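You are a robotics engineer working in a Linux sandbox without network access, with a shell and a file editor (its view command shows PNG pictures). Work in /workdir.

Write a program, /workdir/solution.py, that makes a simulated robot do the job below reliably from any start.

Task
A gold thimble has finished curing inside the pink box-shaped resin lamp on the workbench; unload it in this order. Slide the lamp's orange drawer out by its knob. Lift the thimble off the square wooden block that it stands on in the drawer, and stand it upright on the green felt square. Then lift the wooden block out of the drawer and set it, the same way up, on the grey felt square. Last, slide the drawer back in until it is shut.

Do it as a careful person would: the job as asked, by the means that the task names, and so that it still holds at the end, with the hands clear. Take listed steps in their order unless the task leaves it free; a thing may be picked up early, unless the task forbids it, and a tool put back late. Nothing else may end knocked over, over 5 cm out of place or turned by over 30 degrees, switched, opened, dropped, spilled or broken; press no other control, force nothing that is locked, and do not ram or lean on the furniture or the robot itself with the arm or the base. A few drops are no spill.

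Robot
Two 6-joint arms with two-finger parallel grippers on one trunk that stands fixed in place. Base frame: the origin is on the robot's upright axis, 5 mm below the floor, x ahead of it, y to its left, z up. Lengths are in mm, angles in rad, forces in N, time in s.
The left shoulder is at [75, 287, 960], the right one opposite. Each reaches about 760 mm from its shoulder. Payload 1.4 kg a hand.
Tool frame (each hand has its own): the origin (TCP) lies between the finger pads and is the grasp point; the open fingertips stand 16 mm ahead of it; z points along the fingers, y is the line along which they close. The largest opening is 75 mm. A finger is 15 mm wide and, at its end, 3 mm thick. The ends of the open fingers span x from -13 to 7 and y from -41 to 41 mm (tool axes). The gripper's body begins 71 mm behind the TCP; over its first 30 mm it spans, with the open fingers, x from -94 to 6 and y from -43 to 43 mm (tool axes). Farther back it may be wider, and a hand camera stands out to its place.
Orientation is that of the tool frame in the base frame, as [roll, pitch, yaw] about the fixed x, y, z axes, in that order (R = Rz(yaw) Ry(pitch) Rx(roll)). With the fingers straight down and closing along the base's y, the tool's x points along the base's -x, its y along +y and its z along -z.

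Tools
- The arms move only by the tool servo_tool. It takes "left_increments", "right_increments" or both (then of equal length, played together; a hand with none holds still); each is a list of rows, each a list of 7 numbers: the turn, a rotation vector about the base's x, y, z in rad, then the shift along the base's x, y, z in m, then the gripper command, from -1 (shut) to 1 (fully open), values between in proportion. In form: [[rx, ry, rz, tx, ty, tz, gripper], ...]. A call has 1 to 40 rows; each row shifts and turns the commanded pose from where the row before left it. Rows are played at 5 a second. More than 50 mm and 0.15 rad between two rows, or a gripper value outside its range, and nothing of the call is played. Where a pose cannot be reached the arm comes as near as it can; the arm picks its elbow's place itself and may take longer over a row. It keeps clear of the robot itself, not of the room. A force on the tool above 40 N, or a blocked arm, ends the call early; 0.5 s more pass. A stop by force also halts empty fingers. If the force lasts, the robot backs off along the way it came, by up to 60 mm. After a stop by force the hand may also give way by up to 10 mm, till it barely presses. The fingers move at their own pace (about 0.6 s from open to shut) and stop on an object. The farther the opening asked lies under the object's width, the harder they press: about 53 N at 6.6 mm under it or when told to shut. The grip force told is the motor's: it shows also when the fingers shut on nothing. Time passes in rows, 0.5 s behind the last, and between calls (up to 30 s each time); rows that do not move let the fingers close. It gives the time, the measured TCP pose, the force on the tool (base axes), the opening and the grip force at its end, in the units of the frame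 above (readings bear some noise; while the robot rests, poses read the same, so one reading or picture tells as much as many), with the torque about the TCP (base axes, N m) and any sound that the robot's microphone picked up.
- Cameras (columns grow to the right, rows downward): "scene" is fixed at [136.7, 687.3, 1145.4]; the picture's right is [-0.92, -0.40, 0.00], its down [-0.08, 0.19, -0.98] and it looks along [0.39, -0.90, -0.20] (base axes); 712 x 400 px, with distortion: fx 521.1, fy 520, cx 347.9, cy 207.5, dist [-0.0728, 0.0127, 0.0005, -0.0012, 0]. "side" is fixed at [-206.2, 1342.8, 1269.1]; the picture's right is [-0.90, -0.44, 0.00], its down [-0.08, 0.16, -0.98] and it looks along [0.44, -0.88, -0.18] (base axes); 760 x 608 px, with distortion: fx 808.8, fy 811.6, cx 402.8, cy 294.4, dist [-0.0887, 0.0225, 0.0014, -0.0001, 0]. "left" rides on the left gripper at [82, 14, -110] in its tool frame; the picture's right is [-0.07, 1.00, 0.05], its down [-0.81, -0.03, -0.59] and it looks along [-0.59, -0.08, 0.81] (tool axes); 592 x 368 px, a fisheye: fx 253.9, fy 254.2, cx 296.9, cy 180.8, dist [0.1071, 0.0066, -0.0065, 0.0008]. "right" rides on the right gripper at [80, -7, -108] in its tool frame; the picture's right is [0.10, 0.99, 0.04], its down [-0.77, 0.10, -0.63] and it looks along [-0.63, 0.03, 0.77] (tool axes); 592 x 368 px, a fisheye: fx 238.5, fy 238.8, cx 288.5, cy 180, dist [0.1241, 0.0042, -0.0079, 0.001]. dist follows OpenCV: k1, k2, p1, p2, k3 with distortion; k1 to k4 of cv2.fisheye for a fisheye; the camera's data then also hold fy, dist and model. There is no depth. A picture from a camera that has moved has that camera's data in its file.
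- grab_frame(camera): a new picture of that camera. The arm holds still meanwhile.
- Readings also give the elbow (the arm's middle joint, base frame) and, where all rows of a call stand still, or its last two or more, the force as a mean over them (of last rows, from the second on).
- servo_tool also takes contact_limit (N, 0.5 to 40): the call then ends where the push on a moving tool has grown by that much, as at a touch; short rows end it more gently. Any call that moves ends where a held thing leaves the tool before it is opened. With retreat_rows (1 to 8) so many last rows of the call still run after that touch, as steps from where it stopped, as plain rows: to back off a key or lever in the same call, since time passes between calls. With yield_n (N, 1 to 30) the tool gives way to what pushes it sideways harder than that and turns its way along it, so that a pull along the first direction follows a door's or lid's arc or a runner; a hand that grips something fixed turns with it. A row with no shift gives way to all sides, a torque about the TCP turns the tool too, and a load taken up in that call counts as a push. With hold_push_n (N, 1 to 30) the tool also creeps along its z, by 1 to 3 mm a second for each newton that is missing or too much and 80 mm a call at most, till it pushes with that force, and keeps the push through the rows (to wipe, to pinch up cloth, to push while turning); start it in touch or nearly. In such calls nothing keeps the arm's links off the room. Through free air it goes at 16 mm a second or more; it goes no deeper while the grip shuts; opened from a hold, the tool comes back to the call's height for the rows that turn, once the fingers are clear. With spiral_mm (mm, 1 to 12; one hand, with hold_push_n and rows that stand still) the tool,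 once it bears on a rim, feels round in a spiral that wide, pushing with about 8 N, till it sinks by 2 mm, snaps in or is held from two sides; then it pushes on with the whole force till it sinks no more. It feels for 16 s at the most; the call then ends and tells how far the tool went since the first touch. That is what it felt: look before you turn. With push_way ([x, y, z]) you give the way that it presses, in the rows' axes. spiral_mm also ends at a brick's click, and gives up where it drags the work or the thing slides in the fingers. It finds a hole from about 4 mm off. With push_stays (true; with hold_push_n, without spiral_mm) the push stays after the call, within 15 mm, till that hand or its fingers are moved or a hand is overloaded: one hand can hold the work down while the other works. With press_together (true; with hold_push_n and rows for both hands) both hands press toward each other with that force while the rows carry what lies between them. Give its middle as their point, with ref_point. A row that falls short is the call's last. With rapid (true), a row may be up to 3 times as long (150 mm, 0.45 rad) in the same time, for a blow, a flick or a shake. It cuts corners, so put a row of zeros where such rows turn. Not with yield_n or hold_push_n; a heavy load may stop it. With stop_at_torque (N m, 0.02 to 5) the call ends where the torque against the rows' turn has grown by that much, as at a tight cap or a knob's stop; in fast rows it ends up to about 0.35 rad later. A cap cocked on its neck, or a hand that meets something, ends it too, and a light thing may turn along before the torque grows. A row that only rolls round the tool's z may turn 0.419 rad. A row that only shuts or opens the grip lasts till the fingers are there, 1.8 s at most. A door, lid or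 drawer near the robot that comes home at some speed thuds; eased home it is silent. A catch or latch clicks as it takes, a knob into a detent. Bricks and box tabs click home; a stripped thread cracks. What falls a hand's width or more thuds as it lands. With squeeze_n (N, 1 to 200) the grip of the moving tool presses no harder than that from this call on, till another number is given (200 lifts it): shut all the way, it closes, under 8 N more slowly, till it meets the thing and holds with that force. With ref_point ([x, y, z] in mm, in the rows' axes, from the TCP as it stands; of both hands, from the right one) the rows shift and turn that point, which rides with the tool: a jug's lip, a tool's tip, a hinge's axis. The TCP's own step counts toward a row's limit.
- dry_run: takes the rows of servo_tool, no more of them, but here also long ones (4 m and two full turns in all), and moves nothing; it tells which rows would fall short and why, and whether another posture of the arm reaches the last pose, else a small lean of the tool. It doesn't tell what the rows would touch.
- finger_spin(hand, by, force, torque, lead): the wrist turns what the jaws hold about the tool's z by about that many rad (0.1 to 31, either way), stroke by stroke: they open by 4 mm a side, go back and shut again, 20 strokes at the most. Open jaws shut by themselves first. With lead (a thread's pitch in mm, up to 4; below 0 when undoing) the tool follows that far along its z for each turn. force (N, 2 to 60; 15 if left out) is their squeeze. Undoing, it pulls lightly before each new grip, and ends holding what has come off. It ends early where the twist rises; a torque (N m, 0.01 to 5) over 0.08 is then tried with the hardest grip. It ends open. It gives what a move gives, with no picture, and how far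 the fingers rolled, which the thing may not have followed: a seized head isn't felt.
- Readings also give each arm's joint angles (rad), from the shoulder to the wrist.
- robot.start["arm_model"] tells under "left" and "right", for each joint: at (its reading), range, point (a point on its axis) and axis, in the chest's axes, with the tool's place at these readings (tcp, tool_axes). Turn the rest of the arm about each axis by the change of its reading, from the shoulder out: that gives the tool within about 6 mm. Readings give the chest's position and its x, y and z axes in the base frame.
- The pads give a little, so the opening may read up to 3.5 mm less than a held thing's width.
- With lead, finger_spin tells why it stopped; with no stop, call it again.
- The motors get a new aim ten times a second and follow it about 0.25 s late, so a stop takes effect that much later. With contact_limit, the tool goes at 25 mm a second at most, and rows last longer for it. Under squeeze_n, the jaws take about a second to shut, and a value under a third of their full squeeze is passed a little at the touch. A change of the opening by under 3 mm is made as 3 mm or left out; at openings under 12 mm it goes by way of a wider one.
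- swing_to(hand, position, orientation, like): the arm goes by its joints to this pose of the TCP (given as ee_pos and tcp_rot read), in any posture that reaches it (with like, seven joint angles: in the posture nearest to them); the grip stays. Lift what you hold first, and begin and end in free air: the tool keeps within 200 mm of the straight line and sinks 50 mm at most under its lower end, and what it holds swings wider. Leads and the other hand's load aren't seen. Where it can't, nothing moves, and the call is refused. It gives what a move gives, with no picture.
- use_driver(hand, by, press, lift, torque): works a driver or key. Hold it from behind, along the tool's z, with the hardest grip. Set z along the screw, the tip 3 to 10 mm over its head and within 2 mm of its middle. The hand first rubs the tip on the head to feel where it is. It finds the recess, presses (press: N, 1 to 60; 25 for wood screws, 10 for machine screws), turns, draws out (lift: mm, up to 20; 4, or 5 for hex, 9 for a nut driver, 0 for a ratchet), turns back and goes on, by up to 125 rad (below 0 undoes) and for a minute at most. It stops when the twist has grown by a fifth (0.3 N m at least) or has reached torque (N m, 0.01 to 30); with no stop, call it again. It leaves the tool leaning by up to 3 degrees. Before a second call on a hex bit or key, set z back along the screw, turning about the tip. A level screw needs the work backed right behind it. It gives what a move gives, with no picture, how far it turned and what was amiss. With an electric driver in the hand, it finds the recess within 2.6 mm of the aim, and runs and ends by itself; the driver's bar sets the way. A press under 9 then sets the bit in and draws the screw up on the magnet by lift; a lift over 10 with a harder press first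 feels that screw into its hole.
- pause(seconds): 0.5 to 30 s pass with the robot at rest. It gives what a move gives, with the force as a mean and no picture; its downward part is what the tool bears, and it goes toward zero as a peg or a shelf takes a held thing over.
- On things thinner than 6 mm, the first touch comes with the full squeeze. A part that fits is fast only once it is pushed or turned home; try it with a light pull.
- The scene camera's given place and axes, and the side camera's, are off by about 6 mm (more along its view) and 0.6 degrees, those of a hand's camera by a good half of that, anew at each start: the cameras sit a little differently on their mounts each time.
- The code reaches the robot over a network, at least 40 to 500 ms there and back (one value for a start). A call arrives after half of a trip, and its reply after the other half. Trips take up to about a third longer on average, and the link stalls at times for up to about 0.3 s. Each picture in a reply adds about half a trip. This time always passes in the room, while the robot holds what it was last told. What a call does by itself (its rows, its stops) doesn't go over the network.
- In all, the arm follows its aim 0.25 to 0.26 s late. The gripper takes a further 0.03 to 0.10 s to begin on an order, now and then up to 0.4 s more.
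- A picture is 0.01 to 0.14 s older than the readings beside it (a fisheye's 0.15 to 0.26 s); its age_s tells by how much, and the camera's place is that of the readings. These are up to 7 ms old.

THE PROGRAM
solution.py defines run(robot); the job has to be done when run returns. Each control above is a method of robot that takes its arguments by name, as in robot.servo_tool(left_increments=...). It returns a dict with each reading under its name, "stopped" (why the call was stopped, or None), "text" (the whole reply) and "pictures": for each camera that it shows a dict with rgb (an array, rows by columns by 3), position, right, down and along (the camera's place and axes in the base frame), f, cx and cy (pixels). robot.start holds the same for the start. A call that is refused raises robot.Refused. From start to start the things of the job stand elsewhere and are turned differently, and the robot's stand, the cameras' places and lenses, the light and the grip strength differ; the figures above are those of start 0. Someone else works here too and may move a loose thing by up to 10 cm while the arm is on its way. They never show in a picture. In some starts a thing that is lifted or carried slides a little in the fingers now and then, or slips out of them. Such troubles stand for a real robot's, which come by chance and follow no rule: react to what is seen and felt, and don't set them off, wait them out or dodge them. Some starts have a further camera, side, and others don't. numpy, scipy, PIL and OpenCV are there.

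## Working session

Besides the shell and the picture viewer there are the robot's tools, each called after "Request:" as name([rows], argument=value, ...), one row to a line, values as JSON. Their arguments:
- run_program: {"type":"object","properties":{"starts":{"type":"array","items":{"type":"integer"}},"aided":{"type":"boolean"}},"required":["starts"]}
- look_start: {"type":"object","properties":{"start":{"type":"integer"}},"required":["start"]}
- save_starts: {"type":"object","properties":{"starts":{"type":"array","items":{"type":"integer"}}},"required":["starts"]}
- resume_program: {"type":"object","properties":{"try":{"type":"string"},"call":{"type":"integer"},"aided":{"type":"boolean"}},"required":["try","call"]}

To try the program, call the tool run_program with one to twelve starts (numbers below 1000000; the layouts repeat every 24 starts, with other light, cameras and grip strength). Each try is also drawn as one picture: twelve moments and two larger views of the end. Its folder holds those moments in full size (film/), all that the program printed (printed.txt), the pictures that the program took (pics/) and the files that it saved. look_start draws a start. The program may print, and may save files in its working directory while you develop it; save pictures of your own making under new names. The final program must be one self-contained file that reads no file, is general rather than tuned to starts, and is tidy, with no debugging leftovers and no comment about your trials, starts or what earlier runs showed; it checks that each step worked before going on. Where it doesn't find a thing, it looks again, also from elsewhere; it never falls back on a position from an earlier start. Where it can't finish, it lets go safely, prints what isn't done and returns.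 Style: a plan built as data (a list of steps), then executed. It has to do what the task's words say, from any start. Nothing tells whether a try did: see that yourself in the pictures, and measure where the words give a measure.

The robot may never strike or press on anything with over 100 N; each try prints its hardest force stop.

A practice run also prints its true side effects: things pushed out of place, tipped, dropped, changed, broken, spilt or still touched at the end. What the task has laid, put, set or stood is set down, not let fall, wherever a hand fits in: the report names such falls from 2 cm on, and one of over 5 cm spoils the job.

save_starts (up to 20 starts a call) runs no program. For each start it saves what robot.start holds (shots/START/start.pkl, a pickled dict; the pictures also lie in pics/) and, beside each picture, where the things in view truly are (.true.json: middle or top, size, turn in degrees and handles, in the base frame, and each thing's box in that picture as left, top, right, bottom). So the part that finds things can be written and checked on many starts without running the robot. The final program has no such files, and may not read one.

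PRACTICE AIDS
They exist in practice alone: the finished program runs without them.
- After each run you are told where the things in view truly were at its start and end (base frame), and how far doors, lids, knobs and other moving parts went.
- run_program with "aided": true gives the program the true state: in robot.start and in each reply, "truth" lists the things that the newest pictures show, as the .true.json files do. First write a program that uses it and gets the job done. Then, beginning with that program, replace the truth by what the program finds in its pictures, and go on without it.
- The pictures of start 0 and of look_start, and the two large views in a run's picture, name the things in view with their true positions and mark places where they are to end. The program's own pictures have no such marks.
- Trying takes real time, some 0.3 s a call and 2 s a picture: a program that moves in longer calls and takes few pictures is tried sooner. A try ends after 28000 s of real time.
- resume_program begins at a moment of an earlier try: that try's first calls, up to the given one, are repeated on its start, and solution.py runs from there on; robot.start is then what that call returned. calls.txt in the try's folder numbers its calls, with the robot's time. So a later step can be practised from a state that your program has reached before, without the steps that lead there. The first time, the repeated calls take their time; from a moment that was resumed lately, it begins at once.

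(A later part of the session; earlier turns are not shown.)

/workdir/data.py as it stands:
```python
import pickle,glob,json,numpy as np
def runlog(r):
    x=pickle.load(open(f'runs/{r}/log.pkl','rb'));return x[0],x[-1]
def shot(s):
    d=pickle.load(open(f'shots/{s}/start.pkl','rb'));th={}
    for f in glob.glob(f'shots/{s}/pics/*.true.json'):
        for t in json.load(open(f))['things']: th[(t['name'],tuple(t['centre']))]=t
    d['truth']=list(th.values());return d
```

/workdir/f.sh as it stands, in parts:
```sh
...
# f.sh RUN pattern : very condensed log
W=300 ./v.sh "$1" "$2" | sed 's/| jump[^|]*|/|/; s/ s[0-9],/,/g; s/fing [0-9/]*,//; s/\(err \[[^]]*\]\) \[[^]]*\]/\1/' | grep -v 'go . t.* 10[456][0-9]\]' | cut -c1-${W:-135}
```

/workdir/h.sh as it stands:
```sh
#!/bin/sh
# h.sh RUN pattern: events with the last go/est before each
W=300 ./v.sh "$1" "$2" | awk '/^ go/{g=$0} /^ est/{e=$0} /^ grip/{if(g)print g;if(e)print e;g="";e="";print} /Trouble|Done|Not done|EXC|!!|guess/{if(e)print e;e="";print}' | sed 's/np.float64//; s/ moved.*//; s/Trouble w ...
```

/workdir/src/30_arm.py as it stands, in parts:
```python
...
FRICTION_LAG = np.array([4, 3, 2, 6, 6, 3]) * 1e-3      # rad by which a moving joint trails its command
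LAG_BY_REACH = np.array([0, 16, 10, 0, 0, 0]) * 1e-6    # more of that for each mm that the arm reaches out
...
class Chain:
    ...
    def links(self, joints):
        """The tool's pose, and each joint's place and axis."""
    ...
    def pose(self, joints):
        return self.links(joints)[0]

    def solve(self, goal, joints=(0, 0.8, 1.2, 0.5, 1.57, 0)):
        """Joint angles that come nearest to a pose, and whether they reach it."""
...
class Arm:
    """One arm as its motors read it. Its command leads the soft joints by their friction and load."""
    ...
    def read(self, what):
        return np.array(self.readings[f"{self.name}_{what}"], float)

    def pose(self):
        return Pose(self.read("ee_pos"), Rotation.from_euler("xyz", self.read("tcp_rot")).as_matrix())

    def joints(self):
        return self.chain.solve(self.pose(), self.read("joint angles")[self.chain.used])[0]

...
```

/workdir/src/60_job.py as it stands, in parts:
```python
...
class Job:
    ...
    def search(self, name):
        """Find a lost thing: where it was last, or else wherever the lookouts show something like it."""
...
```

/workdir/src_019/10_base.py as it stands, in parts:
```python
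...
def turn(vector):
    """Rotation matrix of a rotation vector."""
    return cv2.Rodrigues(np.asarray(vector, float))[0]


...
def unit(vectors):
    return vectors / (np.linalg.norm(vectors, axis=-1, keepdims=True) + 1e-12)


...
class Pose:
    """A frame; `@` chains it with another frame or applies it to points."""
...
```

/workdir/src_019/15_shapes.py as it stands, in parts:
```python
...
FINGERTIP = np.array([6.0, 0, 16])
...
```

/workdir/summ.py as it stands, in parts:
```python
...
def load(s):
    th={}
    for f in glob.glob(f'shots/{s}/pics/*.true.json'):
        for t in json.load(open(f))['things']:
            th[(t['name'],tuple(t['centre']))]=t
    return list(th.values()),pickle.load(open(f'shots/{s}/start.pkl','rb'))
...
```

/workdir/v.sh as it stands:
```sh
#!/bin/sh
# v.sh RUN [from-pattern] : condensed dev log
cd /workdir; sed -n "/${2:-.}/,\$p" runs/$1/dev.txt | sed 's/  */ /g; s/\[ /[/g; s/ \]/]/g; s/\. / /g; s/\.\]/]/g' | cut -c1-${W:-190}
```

View /workdir/m.png

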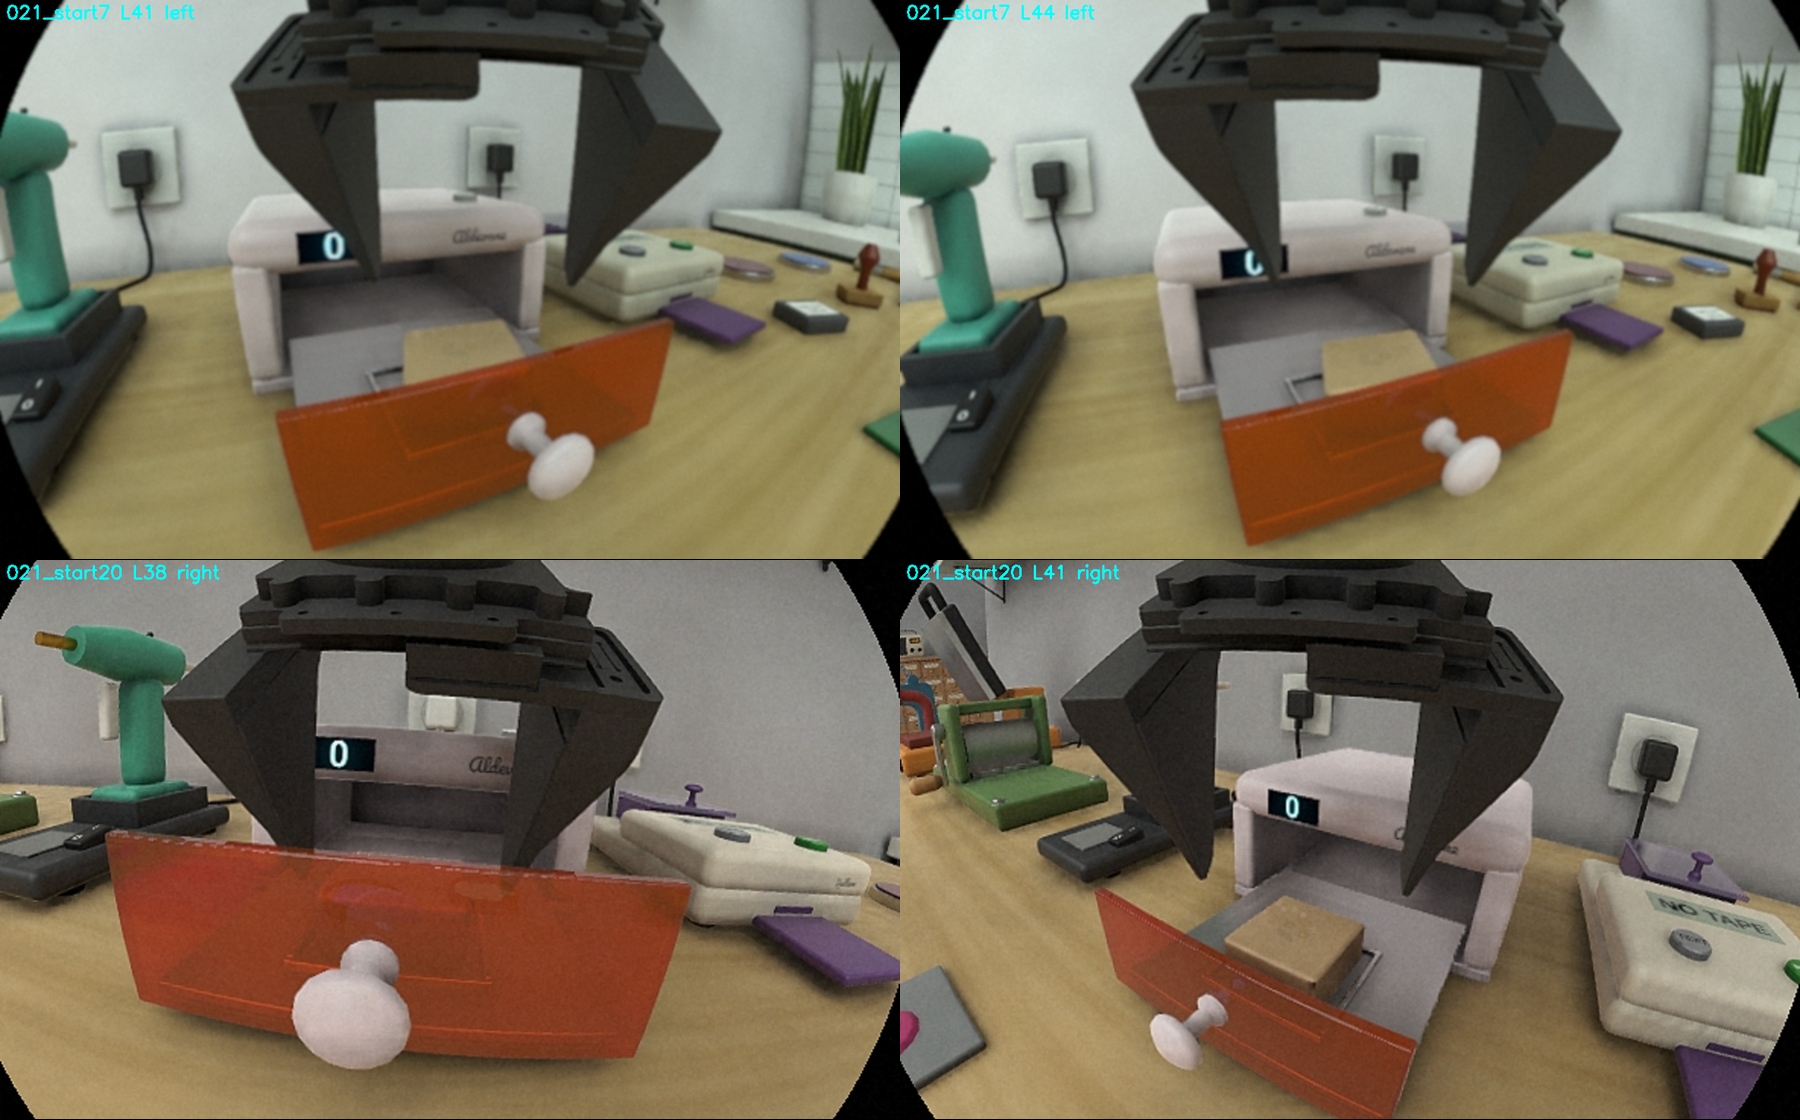

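```bash
cd /workdir && cat lag.py; ls runs | tr '\n' ' '
```

```text
import sys,glob,pickle
for f in sorted(glob.glob('src/[13]0*.py')):exec(compile(open(f).read(),f,'exec'))
np.set_printoptions(linewidth=220,suppress=True,precision=0,formatter={'float':lambda x:'%4.0f'%x})
def series(run,name):
    C,L,S=pickle.load(open(f'runs/{run}/log.pkl','rb'));R=dict(S);A=Arm(None,name,R);cmd=A.pose();q=A.joints();out=[]
    for k,a,o in C:
        if k=='servo' and f'{name}_increments' in a:
            qs=[A.chain.solve(cmd,q)[0]]
            for r in a[f'{name}_increments']:
                cmd=Pose(cmd.position+np.array(r[3:6])*1000,turn(r[:3])@cmd.axes);qs.append(A.chain.solve(cmd,qs[-1])[0])
            R.update(o);q0=q;q=A.joints();tool,pts,ax=A.chain.links(q);tau=-(np.cross(ax,tool.position-pts)@A.read('ft_force')+ax@A.read('wrist_torque')*1000)
            out.append((o['time'],np.array(qs),q0,q,tau/STIFFNESS,A.chain))
    return out
if __name__=='__main__':
  for t,qs,q0,q,tau,_ in series(*sys.argv[1:]):print('%3.0f'%t,len(qs)-1,'dq',(q-q0)*1e3,'lag',(qs[-1]-q)*1e3,'byforce',tau*1e3,'diff',(qs[-1]-q-tau)*1e3)
003_start0 004_start0 004_start3 004_start7 005_start1 005_start18 006_start11 006_start13 006_start18 006_start2 007_start1 007_start11 007_start18 007_start2 008_start1 008_start18 008_start19 008_start2 009_start2 010_start2 011_start1 011_start18 011_start5 011_start6 012_start10 012_start12 012_start4 012_start7 012_start8 013_start11 013_start16 013_start19 013_start2 013_start21 013_start3 013_start34 013_start9 014_start0 014_start14 014_start17 014_start20 014_start22 014_start23 014_start26 014_start5 015_start100 015_start109 015_start111 015_start132 015_start157 015_start17 015_start22 015_start26 016_start132 016_start17 016_start26 016_start34 017_start1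 017_start17 017_start6 018_start1 018_start17 018_start6 019_start200 019_start201 019_start202 019_start203 019_start204 019_start205 019_start206 019_start207 019_start208 019_start209 019_start210 019_start211 020_start13 020_start20 020_start209 020_start7 021_start13 021_start20 021_start209 021_start7 
```

```bash
cd /workdir && cat > lag4.py <<'E'
from lag import *
def ser(run,name):
    C,L,S=pickle.load(open(f'{run}/log.pkl','rb'));R=dict(S);A=Arm(None,name,R);cmd=A.pose();q=A.joints();out=[]
    for k,a,o in C:
        if k=='servo' and f'{name}_increments' in a:
            qs=[A.chain.solve(cmd,q)[0]]
            for r in a[f'{name}_increments']:
                cmd=Pose(cmd.position+np.array(r[3:6])*1000,turn(r[:3])@cmd.axes);qs.append(A.chain.solve(cmd,qs[-1])[0])
            R.update(o);q0=q;q=A.joints();tool,pts,ax=A.chain.links(q)
            r=unit((tool.position-pts[0])*(1,1,0));B=np.array([r,np.cross(Z,r),Z])
            out.append(dict(t=o['time'],qs=np.array(qs),q0=q0,q=q,J=B@np.cross(ax,tool@FINGERTIP-pts).T,r=(tool.position-pts[0])@r,sq=a.get('squeeze_n'),F=A.read('ft_force'),stop=o['stopped'],n=len(qs)-1))
            if o['stopped']:cmd=A.pose()
    return out
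import os
D={(r,n):ser(r,n) for r in sorted(glob.glob('runs/01[69]_*')+glob.glob('runs/021_*')) for n in('left','right')}
pickle.dump(D,open('lag4.pkl','wb'))
E
time python lag4.py; cat > lag5.py <<'E'
from lag import *
D=pickle.load(open('lag4.pkl','rb'))
for (r,n),S in list(D.items()):
  for i,s in enumerate(S):
    if s['sq']==30 and r[-3:] in('209','t20','132','201','204'):
        print(r,n,'most',(FRICTION_LAG+LAG_BY_REACH*s['r'])*1e3)
        for u in S[i-4:i+1]:print('   dcmd',(u['qs'][-1]-u['qs'][0])*1e3,'dq',(u['q']-u['q0'])*1e3,'lag',(u['qs'][-1]-u['q'])*1e3)
        break
E
python lag5.py
```

```text
Traceback (most recent call last):
  File "/workdir/lag4.py", line 15, in <module>
    D={(r,n):ser(r,n) for r in sorted(glob.glob('runs/01[69]_*')+glob.glob('runs/021_*')) for n in('left','right')}
             ~~~^^^^^
  File "/workdir/lag4.py", line 11, in ser
    out.append(dict(t=o['time'],qs=np.array(qs),q0=q0,q=q,J=B@np.cross(ax,tool@FINGERTIP-pts).T,r=(tool.position-pts[0])@r,sq=a.get('squeeze_n'),F=A.read('ft_force'),stop=o['stopped'],n=len(qs)-1))
                                                                               ^^^^^^^^^
NameError: name 'FINGERTIP' is not defined

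real	0m0.428s
user	0m0.513s
sys	0m0.096s
Traceback (most recent call last):
  File "/workdir/lag5.py", line 2, in <module>
    D=pickle.load(open('lag4.pkl','rb'))
                  ~~~~^^^^^^^^^^^^^^^^^
FileNotFoundError: [Errno 2] No such file or directory: 'lag4.pkl'
```

```bash
cd /workdir && sed -i "s#src/\[13\]0\*.py#src/[13]*.py#" lag.py && python lag4.py && python lag5.py
```

```text
runs/016_start132 right most [   4   13    8    6    6    3]
   dcmd [  -4  -63  212 -170   -5   -0] dq [  -2  -17  185 -145   -1   -1] lag [   1  -28   12  -15    0    6]
   dcmd [ -22  203 -187  -10   11    8] dq [ -18  155 -149  -29    6    6] lag [  -3   19  -26    4    5    9]
   dcmd [  -7   45   52  -78   -7   -3] dq [  -4   49   31  -65   -1    0] lag [  -6   16   -6   -9   -1    6]
   dcmd [  -1   18  -20  -13   -5    1] dq [  -2   28  -32   -9    0    1] lag [  -5    6    6  -13   -6    6]
   dcmd [   0    0    0    0    0    0] dq [  -2    0    5  -22   -4    4] lag [  -3    6    1    9   -2    2]
runs/019_start201 right most [   4   13    8    6    6    3]
   dcmd [  -8 -111  303 -212  -10    0] dq [  -4  -82  287 -198   -7    6] lag [  -3  -16    6   -6    0   -1]
   dcmd [ -22  216 -203   22    4   13] dq [ -21  184 -179    2   -1    2] lag [  -4   16  -18   14    6   10]
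   dcmd [ -12   33   71 -109    4   -7] dq [ -15   36   55  -94    4   -0] lag [  -2   14   -3   -1    6    3]
   dcmd [   2    6   28  -37    0   -4] dq [  -0    7   23  -34   -2   -1] lag [   0   14    3   -4    8    1]
   dcmd [   0    0    0    0    0    0] dq [   1    4    6  -16    6   -0] lag [  -0    9   -4   12    1    1]
runs/019_start204 right most [   4   13    8    6    6    3]
   dcmd [  -0  -53  192 -160   -0   -1] dq [   1  -10  162 -140    4    0] lag [   5  -23    9  -11    5    1]
   dcmd [ -20  212 -196   -6    3   15] dq [ -13  175 -170  -22    3   16] lag [  -3   15  -16    5    5    1]
   dcmd [  -9   46   47  -79  -13  -10] dq [  -8   37   50  -84   -3   -1] lag [  -3   24  -19    9   -5   -8]
   dcmd [  -1   13   -8  -22   -3   -4] dq [  -2   20  -19   -8   -6   -4] lag [  -2   17   -8   -5   -1   -7]
   dcmd [   0    0    0    0    0    0] dq [  -0    9  -11    3    1    1] lag [  -2    9    3   -7   -3   -9]
runs/019_start209 right most [   4   12    8    6    6    3]
   dcmd [  -0 -102  284 -203   -6    0] dq [  -0  -93  317 -212   -4   -0] lag [   5   -7  -16    5    3    9]
   dcmd [ -34  213 -213   22  -15   11] dq [ -26  195 -225   26  -12   11] lag [  -3   11   -5    2   -0    9]
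   dcmd [ -11   17  110 -113   -8  -15] dq [  -9   11  111 -111   -6   -2] lag [  -5   17   -6    0   -3   -4]
   dcmd [  -2  -24   58  -51   19   -3] dq [  -2    0   50  -44    9   -5] lag [  -5   -7    2   -7    7   -1]
   dcmd [   0    0    0    0    0    0] dq [  -1   -2   -8   -1    6   -4] lag [  -4   -6   10   -5    1    2]
runs/021_start20 right most [   4   12    8    6    6    3]
   dcmd [  -0  -70  219 -170   -0    0] dq [   3  -42  218 -158    5    2] lag [   4  -27   12  -10    4    4]
   dcmd [ -28  177 -120  -43  -20   13] dq [ -22  136  -91  -57  -13    9] lag [  -1   14  -18    5   -3    8]
   dcmd [ -11   36   70  -91   12   -1] dq [ -11   40   47  -84    4    3] lag [  -1    9    6   -3    5    3]
   dcmd [  -0  -16   41  -44    2   -6] dq [   0    1   46  -43    5   -1] lag [  -2   -8    1   -3    2   -2]
   dcmd [   0    0    0    0    0    0] dq [  -0   -2    9  -11   -4   -1] lag [  -1   -6   -7    7    6   -1]
```

```bash
cd /workdir && ./h.sh 021_start209 'Done: slide' | head -60
```

```text
Done: slide the drawer out
 go r t60 [578 -42 917] pitch 36 yaw 23 err [-0.6 -0.5 -4.3] F [-11.2 -5.9 -2.3] w 41.0
 grip r (0,) 17.9
 go r t64 [578 -38 938] pitch 37 yaw 22 err [0.6 0.3 -0.6] F [-2.1 -1.7 -2.7] w 18.2
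 grip r ((23.2),) 0.0
 grip r (0,) 0.0
T: DROPPED ON PURPOSE
 grip r ((19.0),) 0.0
 guess thimble 16 0.75 up 0.56 [597.8 -39.8 47.5]
 guess thimble 2 0.65 up 0.57 [591.8 -47.3 47.3]
 guess thimble 17 0.80 up 0.60 [598.8 -43.2 46.4]
 go l t97 [597 -55 911] pitch 47 yaw -40 err [0.7 0.4 1.7] F [4.8 -3.3 1.4] w 40.0
 grip l (0,) 18.1
 go l t115 [479 -63 871] pitch 46 yaw 21 err [1.9 -1.4 8.5] F [4 -6 2.6] w 17.6
 est thimble left [481.3 -60.9 16.4] tilt 99 true ([483.0, -62.0], 0.0, 98)
 grip l ((31.6),) 0.0
 est thimble bench [476 -62.8 16.1] tilt 100 true ([483.0, -61.0], -2.0, 99)
 !! {'left hand out of reach, approached as far as the arm can': 'row 3 (row 3: the arm would meet the other arm; short 
 !! {'right hand out of reach, approached as far as the arm can': 'row 1 (row 1: the arm would meet the other arm; short
 guess thimble 3 0.43 up 0.38 [479.1 -65 17]
 !! {'right hand out of reach, approached as far as the arm can': 'row 5 (row 5: joint 4 at its end (1 is at the shoulde
 guess thimble 17 0.58 up 0.51 [474.4 -58.7 17]
 !! {'right hand out of reach, approached as far as the arm can': 'row 1 (row 1: joint 4 at its end (1 is at the shoulde
 guess thimble 17 0.47 up 0.40 [473.7 -60.7 17]
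 !! {'right hand out of reach, approached as far as the arm can': 'row 1 (row 1: joint 4 at its end (1 is at the shoulde
 guess thimble 16 0.50 up 0.41 [481.8 -50.4 17]
 guess thimble 0 0.79 up 0.79 [483.2 -61.8 6]
 guess thimble 0 0.75 up 0.75 [482.6 -61.6 6]
 guess thimble 9 0.83 up 0.71 [492.9 -66.5 17]
T: the thimble does not stand on the green felt
 go r t156 [480 -60 882] pitch 29 yaw 13 err [-3.7 0 -0.2] F [-5.3 -3 0.8] w 39.8
 est thimble bench [475.7 -64.4 15] tilt 100 true ([483.0, -61.0], -2.0, 99)
 grip r (0,) 17.3
 est thimble right [465.6 -65.4 83.3] tilt 105 true ([471.0, -64.0], 51.0, 101)
 !! stopped in row 1 (right hand): the held thing left the tool; the commanded pose is now the measured one {}
T: the held thing left the tool; the commanded pose is now the measured one
 go r t161 [472 -59 959] pitch 29 yaw 14 err [-1.9 -1.3 -6.4] F [-0.2 -0.8 -3.4] w 17.9
 grip r (0,) 16.7
 grip r ((19.0),) 0.1
 guess thimble 9 0.83 up 0.73 [476.3 -66.5 17]
 guess thimble 0 0.83 up 0.83 [467.9 -63 6]
 guess thimble 1 0.81 up 0.62 [459.8 -63.6 17]
 go r t193 [447 -61 883] pitch 49 yaw -1 err [-2.4 -0.8 -1.1] F [-2.9 -1.3 1.9] w 39.7
 est thimble bench [470.3 -62.8 14.9] tilt 99 true ([470.0, -63.0], -2.0, 99)
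 grip r (0,) 0.0
T: the thimble is not between the fingers
 grip r ((19.0),) 0.1
 guess thimble 2 0.80 up 0.78 [466.2 -75.3 17]
 guess thimble 0 0.80 up 0.80 [474.2 -72.1 6]
 guess thimble 2 0.80 up 0.67 [466.9 -75.9 17]
 go r t224 [473 -70 883] pitch 29 yaw 14 err [-2.8 -1.2 -0.6] F [-3.8 -1.8 -0.2] w 39.7
 est thimble bench [467.7 -74.7 15.6] tilt 99 true ([476.0, -71.0], -1.0, 99)
 grip r (0,) 20.4
 !! stopped in row 6 (right hand): the held thing left the tool; the commanded pose is now the measured one {}
T: the held thing left the tool; the commanded pose is now the measured one
 grip r (0,) 2.6
 grip r ((19.0),) 0.0
Not done: stand the thimble on the green felt; set the block on the grey felt; slide the drawer shut; see that the thimb
```

```bash
cd /workdir && W=260 ./v.sh 021_start209 'go l t115' | sed 's/| jump[^|]*|/|/' | head -44 | cut -c1-230
```

```text
 go l t115 [479 -63 871] pitch 46 yaw 21 err [1.9 -1.4 8.5] [-0.2 -0.5 0.1] F [4 -6 2.6] w 17.6
 L35 l | drawe 0/128 s0, drawe 64/85 s0, green 105/139 s1, grey 48/60 s0, lamp 7/16 s0 B0.11 | slide 99.3 lamp [613.9 -40.2 -5.3]
 true slide 102.3 lamp [610 -44.2 890] -4.6 imble [483.0, -62.0] z0 t98 block [583.0, -37.0] z13 t0
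 est thimble left [481.3 -60.9 16.4] tilt 99 true ([483.0, -62.0], 0.0, 98)
 grip l (np.float64(31.6),) None 0.0 moved [-0.3 -0.8 0.6]
 go l t120 [472 -64 920] pitch 47 yaw 20 err [0.6 -0.2 -0.3] [0.1 0.3 -0.2] F [-2.3 5.5 -3.1] w 31.7
 L36 l | fing 123/223 s0, drawe 110/111 s8, green 118/130 s2, grey 63/63 s1, lamp 27/29 s0, thimb 31/38 s2 B0.17 | slide 99.6 lamp [614.7 -40.3 -5.2]
 true slide 102.3 lamp [610 -44.2 890] -4.6 imble [483.0, -61.0] z-2 t99 block [583.0, -37.0] z13 t0
 est thimble bench [476 -62.8 16.1] tilt 100 true ([483.0, -61.0], -2.0, 99)
 !! None {'left hand out of reach, approached as far as the arm can': 'row 3 (row 3: the arm would meet the other arm; short by 11.0 mm and 0.0 rad)'}
 go l t122 [373 234 1061] pitch 31 yaw -36 err [84.8 -297.1 -80.1] [-4.1 -16.3 56.1] F [0.8 -0.5 0.3] w 75.0
 L37 l | fing 139/183 s0, drawe 176/177 s1, green 110/110 s1, grey 111/111 s0, lamp 18/20 s0 B0.25 | slide 99.9 lamp [614.6 -40.7 -5.2]
 true slide 102.3 lamp [610 -44.2 890] -4.6 imble [483.0, -61.0] z-2 t99 block [583.0, -37.0] z13 t0
 !! None {'right hand out of reach, approached as far as the arm can': 'row 1 (row 1: the arm would meet the other arm; short by 29.0 mm and 0.035 rad)'}
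 go r t123 [453 -75 952] pitch 15 yaw 23 err [-77.1 -168.4 100.1] [7.9 -12.4 4.8] F [2.3 1.1 2.3] w 74.9
 L38 r | fing 124/220 s0, drawe 72/78 s1, green 50/51 s0, grey 54/54 s0, block 19/24 s1 B0.32 | slide 100.1 lamp [614.6 -40.7 -4.9]
 true slide 102.3 lamp [610 -44.2 890] -4.6 imble [483.0, -61.0] z-2 t99 block [583.0, -37.0] z13 t0
 guess thimble 3 0.43 up 0.38 [479.1 -65 17]
 !! None {'right hand out of reach, approached as far as the arm can': 'row 5 (row 5: joint 4 at its end (1 is at the shoulder); short by 28.0 mm and 0.035 rad)'}
 go r t125 [459 -77 953] pitch 16 yaw -1 err [-143.1 -295.9 175.4] [8.7 -22.6 30.9] F [-1.3 1.9 -3.4] w 74.9
 L39 r | fing 99/179 s0, drawe 47/52 s3, green 36/36 s0, grey 39/40 s0, block 19/19 s0 B0.31 | slide 100.1 lamp [614.3 -41.3 -4.9]
 true slide 102.3 lamp [610 -44.2 890] -4.6 imble [483.0, -61.0] z-2 t99 block [583.0, -37.0] z13 t0
 guess thimble 17 0.58 up 0.51 [474.4 -58.7 17]
 !! None {'right hand out of reach, approached as far as the arm can': 'row 1 (row 1: joint 4 at its end (1 is at the shoulder); short by 38.0 mm and 0.07 rad)'}
 go r t126 [455 -73 952] pitch 15 yaw 45 err [-139.1 -301.1 176.8] [19.6 -17.4 -18.7] F [0.7 1.3 -0.5] w 74.9
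 L40 r | fing 104/182 s0, drawe 49/51 s1, green 37/37 s0, grey 0/49 s0, grey 40/40 s0, block 22/22 s0 B0.32 | slide 100.1 lamp [614.2 -41.6 -4.8]
 true slide 102.3 lamp [610 -44.2 890] -4.6 imble [483.0, -61.0] z-2 t99 block [583.0, -37.0] z13 t0
 guess thimble 17 0.47 up 0.40 [473.7 -60.7 17]
 !! None {'right hand out of reach, approached as far as the arm can': 'row 1 (row 1: joint 4 at its end (1 is at the shoulder); short by 37.0 mm and 0.052 rad)'}
 go r t127 [375 -244 1055] pitch 30 yaw 30 err [-58.8 -131.1 74.6] [7.2 -8 1.2] F [1.3 0.4 0.9] w 74.9
 go l t130 [374 235 1058] pitch 31 yaw -36 err [1.6 -1.3 6.7] [0.1 -0.9 0.7] F [1.1 -1.7 -0.1] w 75.0
 L41 l | fing 145/221 s0, drawe 63/67 s1, green 48/48 s2, grey 81/81 s1, lamp 9/14 s0, block 23/23 s0 B0.38 | slide 100.4 lamp [613.4 -41.9 -4.7]
 true slide 102.3 lamp [610 -44.2 890] -4.6 imble [483.0, -61.0] z-2 t99 block [583.0, -37.0] z13 t0
 guess thimble 16 0.50 up 0.41 [481.8 -50.4 17]
 go l t132 [373 237 1057] pitch 30 yaw -35 err [-1.9 0.3 -2.2] [-0.1 0.3 -0.3] F [3.9 -1 3.7] w 75.0
 go r t136 [464 -64 952] pitch 16 yaw 22 err [-3.3 -0.7 3.3] [0.5 -0.8 -0.2] F [-10.6 -6.2 -4.2] w 74.9
 L42 r | fing 102/205 s0, drawe 156/167 s4, green 96/103 s0, grey 71/72 s1, lamp 18/19 s0, block 30/30 s0 B0.30 | slide 100.6 lamp [613.2 -41.7 -5.1]
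 true slide 102.3 lamp [610 -44.2 890] -4.6 imble [483.0, -61.0] z-2 t99 block [583.0, -37.0] z13 t0
 guess thimble 0 0.79 up 0.79 [483.2 -61.8 6]
 go r t138 [463 -69 951] pitch 16 yaw 0 err [-0.4 -0.9 2.2] [0.3 -1 0] F [3.9 3.3 2.1] w 74.9
 L43 r | fing 151/222 s0, drawe 160/162 s1, green 120/123 s0, grey 117/117 s1, lamp 14/15 s0, block 35/39 s0 B0.32 | slide 100.7 lamp [612.9 -42.1 -5.1]
 true slide 102.3 lamp [610 -44.2 890] -4.6 imble [483.0, -61.0] z-2 t99 block [583.0, -37.0] z13 t0
 guess thimble 0 0.75 up 0.75 [482.6 -61.6 6]
 go r t141 [461 -72 952] pitch 15 yaw 48 err [-0.4 -2.6 -0.5] [0.5 -0.2 -0.2] F [6 3.3 1.4] w 74.9
```

```bash
cd /workdir && python - <<'E'
import pickle,glob,collections
for r in sorted(glob.glob('runs/01[3-9]_*')+glob.glob('runs/02*')):
    try:C,L,S=pickle.load(open(r+'/log.pkl','rb'))
    except Exception as e:continue
    t=0;n=0
    for i,c in enumerate(C):
        if c[0]=='servo':
            for k,v in c[2].items():
                if 'out of reach' in k and n<2:
                    n+=1;rows=[len(x) for a,x in c[1].items() if 'incr' in a][0];print(r[5:],rows,'dt%.1f'%(c[2]['time']-t),k[:5],str(v).replace('(1 is at the shoulder)','')[:150])
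            t=c[2]['time']
E
```

```text
014_start17 5 dt2.4 right row 1 (row 1: the arm can't take that pose from this posture; short by 0.0 mm and 0.052 rad)
014_start22 5 dt2.1 right row 1 (row 1: the arm can't take that pose from this posture; short by 0.0 mm and 0.052 rad)
014_start5 18 dt1.5 left  row 1 (row 1: the arm would meet the other arm; short by 7.0 mm and 0.0 rad)
015_start100 23 dt1.5 left  row 2 (row 2: the arm is stretched; short by 11.0 mm and 0.035 rad)
015_start17 5 dt1.9 right row 1 (row 1: the arm can't take that pose from this posture; short by 0.0 mm and 0.052 rad)
015_start22 5 dt1.6 right row 1 (row 1: the arm can't take that pose from this posture; short by 0.0 mm and 0.052 rad)
016_start17 5 dt2.5 right row 1 (row 1: the arm can't take that pose from this posture; short by 0.0 mm and 0.052 rad)
017_start17 5 dt2.5 right row 1 (row 1: the arm can't take that pose from this posture; short by 0.0 mm and 0.052 rad)
018_start17 5 dt2.9 right row 1 (row 1: the arm can't take that pose from this posture; short by 0.0 mm and 0.052 rad)
021_start209 5 dt2.5 right row 1 (row 1: the arm can't take that pose from this posture; short by 0.0 mm and 0.052 rad)
021_start209 14 dt1.7 left  row 3 (row 3: the arm would meet the other arm; short by 11.0 mm and 0.0 rad)
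```

```bash
cd /workdir && W=200 ./v.sh 014_start5 | grep -v '^ L\|true' | grep -B12 -A3 'would meet' | head -24 | cut -c1-150;  W=200 ./v.sh 021_start209 | grep -v '^ L\|true' | grep -B3 -A2 'this posture' | head -8 | cut -c1-150; python - <<'E'
import pickle
C,L,S=pickle.load(open('/workdir/runs/021_start209/log.pkl','rb'))
for c in C:
    if c[0]=='servo' and 'would meet' in c[2]['text']:
        print(c[2]['text'][:100],'...',c[2]['text'][-420:]);break
E
```

```text
stand the thimble on the green felt
 go l t50 [590 95 988] pitch 45 yaw -18 err [1.8 0.6 0.5] [-0.1 -0.5 0.1] F [5 -2.1 2.7] w 39.8
 go l t52 [622 81 951] pitch 45 yaw -19 err [-1.5 0.6 -0.5] [0 0 0] F [-11.7 3.7 -1.4] w 39.8
 go l t54 [630 79 922] pitch 45 yaw -19 err [-0 -0.7 -0] [-0.3 -0.1 0] F [-11.7 4.3 -1.7] w 39.8
 go l t55 [633 78 915] pitch 44 yaw -19 err [0.4 0.5 2.3] [-0.2 -0.4 -0] F [-4.5 1 0.4] w 39.8
 grip l (0,) 16.4 16.3 moved [1.6 0 -1.5]
 go l t60 [625 79 961] pitch 45 yaw -18 err [0.1 1.5 -2.2] [0 0.1 0.2] F [9.4 -3.6 0.4] w 16.2
 go l t64 [482 -175 965] pitch 47 yaw -46 err [-0.8 0.2 -0.7] [0.1 0.2 0.1] F [-6.7 9.3 -3.2] w 16.2
 go l t68 [480 -184 913] pitch 44 yaw -46 err [-1.3 1 -0.3] [-0.1 0.1 -0.2] F [4.4 -5.2 1.8] w 16.2
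 go l t70 [481 -185 887] pitch 44 yaw -46 err [0.8 -0.6 0.6] [-0.4 -0.4 0.2] F [0.7 0.4 2.2] w 16.0
 grip l (np.float64(30.2),) 30.1 0.1 moved [-0.2 0.4 -0.3]
 go l t74 [472 -183 927] pitch 45 yaw -46 err [-0.4 0.9 3.3] [-0.2 -0.4 0.1] F [-6.1 7.8 -2.6] w 30.1
 !! None {'left hand out of reach, approached as far as the arm can': 'row 1 (row 1: the arm would meet the other arm; short by 7.0 mm and 0.0 rad)'}
 go l t75 [379 240 1066] pitch 29 yaw -31 err [86.7 -422.1 -112.6] [-10.9 -12.9 -13] F [5.1 -4.9 1.4] w 74.5
set the block on the grey felt
 go l t79 [588 71 979] pitch 43 yaw 5 err [-2.3 0.1 8.9] [0.1 -0.9 -0.2] F [-10.5 6.5 -4.9] w 74.5
 go r t24 [603 -43 901] pitch 57 yaw 23 err [-0.8 0.9 -1] [-0.2 0.1 0.4] F [-9.4 -5.3 -0.1] w 40.0
 go r t25 [608 -39 897] pitch 57 yaw 23 err [-0.3 -0.4 0.3] [-0.2 -0.2 -0] F [-5.2 -2.9 -0.7] w 40.0
 grip r (0,) None 31.8 moved [1.3 0.3 -0.3]
 !! None {'right hand out of reach, approached as far as the arm can': "row 1 (row 1: the arm can't take that pose from this posture; short by 0.0 mm 
 grip r (np.float64(40.3),) None 0.0 moved [1 -1.4 -0.5]
 go r t40 [490 -51 926] pitch 59 yaw 21 err [-0.7 -0.5 -0.6] [0.2 -2.5 -1.5] F [5.3 3.5 -2.9] w 40.3
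time: 121.6
left_ee_pos: [457.6, -63.2, 980.8]
left_tcp_rot: [-3.067, 0.815, -2.716]
left_ft_force:  ... ght_tcp_rot: [-3.126, 0.524, -2.562]
right_ft_force: [2.9, 1.0, 1.4]
right_wrist_torque: [0.0, -0.06, -0.06]
right_grip_width: 74.9
right_finger_force: 0.0
right_joint angles: [0.124, -0.077, 0.0, 1.644, 1.089, 1.363, -0.4]
right_elbow: [59.9, -300.0, 1222.9]
left joints allow a turn about the tool's z of: [0.0, -0.873]
chest position: [0.2, -0.0, 960.1]
chest axes: [[1.0, 0.0, 0.0], [0.0, 1.0, 0.0], [0.0, 0.0, 1.0]]
```

```bash
cd /workdir && python - <<'E'
import json,glob,re
import numpy as np
T={}
for f in glob.glob('shots/*/pics/*.true.json')+glob.glob('shots/*/*.true.json'):
    d=json.load(open(f));d=d if isinstance(d,list) else d.get('things',d.get('truth'))
    for t in d:
        if 'foot_top_z' in t and t['foot_top_z'][1]>930 and abs(t['centre'][1])<750:T.setdefault(t['name'],[]).append(t['centre'][:2]+[t['foot_top_z'][1]]+list(t['size'][:2]))
for k,v in T.items():print(k,np.min(v,0),np.max(v,0))
m=[]
for r in glob.glob('runs/01[69]_*/dev.txt'):
    for l in open(r):
        g=re.search(r'  go .*? err \[([^\]]*)\]',l)
        if g:m.append((np.linalg.norm(np.array(g[1].split(),float)).round(),r[5:17],l[2:12]))
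print(sorted(m)[-8:])
E
cat plantest.py
```

```text
rubber stamp [ 591. -376.  935.   48.   30.] [ 678. -373.  936.   48.   30.]
glue gun [ 658.  229. 1006.   48.  160.] [ 722.  310. 1017.   48.  160.]
[(np.float64(11.0), '016_start17/', 'go r t163 '), (np.float64(11.0), '016_start17/', 'go r t166 '), (np.float64(11.0), '019_start203', 'go l t100 '), (np.float64(12.0), '019_start210', 'go l t156 '), (np.float64(20.0), '016_start17/', 'go l t173 '), (np.float64(23.0), '019_start206', 'go l t166 '), (np.float64(29.0), '016_start17/', 'go l t169 '), (np.float64(29.0), '019_start206', 'go l t163 ')]
import sys,time
from data import *
for f in sorted(glob.glob('src/[1-5]*.py')):exec(compile(open(f).read(),f,'exec'))
np.set_printoptions(linewidth=220,suppress=True,precision=0)
class R:pass
_f=cheapest
def cheapest(o,w):
    o=list(o);global COST;COST=1e9;c={id(x[1:][-1]) if not isinstance(x[-1],int) else tuple(x[1:]):x[0] for x in o}
    def w2(*a):
        global COST;r=w(*a);COST=min(COST,r[0]+c[id(a[-1]) if not isinstance(a[-1],int) else a]);return r
    return _f(o,w2)
pit=lambda p:'%.0f/%.0f'%(np.arccos(-p.axes[2,2])/DEG,heading(p.axes[:,2]))
for s in range(24):
    st=shot(s);r=R();r.start=st;arms={n:Arm(r,n,dict(st)) for n in('left','right')};S=Scene(r,arms);T=st['truth'];t0=time.time()
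    tr=[t for t in T if t['name']=='resin lamp tray'][0];k=tr['handles'][0];B=S.belief
    B.mean[B.slots['lamp']]=k[0],k[1],heading(-np.array(tr['axis']));B.mean[B.slots['bench']]=k[2]-35;B.mean[B.slots['slide']]=88 if s in(9,16,17,19,21) else 102
    for n,f in zip(('green felt','grey felt'),sorted([t for t in T if t['name']=='felt patch'],key=lambda t:t['centre'][1])):B.mean[B.slots[n]]=*f['centre'][:2],f['yaw']
    B.mean[B.slots['slide']]=plan_opening(S,FELTS)
    out=[s,'%.0f'%S.slide,pit(plan_rest(S,arms['left']))]
    try:
      for n,f,w in(('thimble','green felt',30),('block','grey felt',63)):
        a,g=plan_grasp(S,n);h=S.pose(n)@g;out+=['|',n[:3],a.name[0],pit(g),'cr%.0f'%Solids(S).crowding(a,h,GRIPS[n]['opening'],['thimble','block'])[0]]
        q=a.chain.solve(h)[0];a.joints=lambda q=q:q;S.put(n,a.name,S.pose(n),1)
        p=plan_set_down(S,a,n,w)@g.inverse();out+=['->',(p.position-S.pose(f).position)[:2],pit(p@g),'cr%.0f'%Solids(S).crowding(a,p@g,w,[n])[0],'c%.0f'%COST]
        S.put(n,'bench',p,1)
      g=None
      for o in(50,0):g=plan_knob_grasp(S,arms['right'],o,g);out+=['| knob',pit(g),'c%.0f'%COST,'cam%.0f'%(g@arms['right'].camera_place)[2]];S.belief.mean[B.slots['slide']]=o
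    except Failed as e:out+=[e]
    print(*out,'%.1fs'%(time.time()-t0))
```

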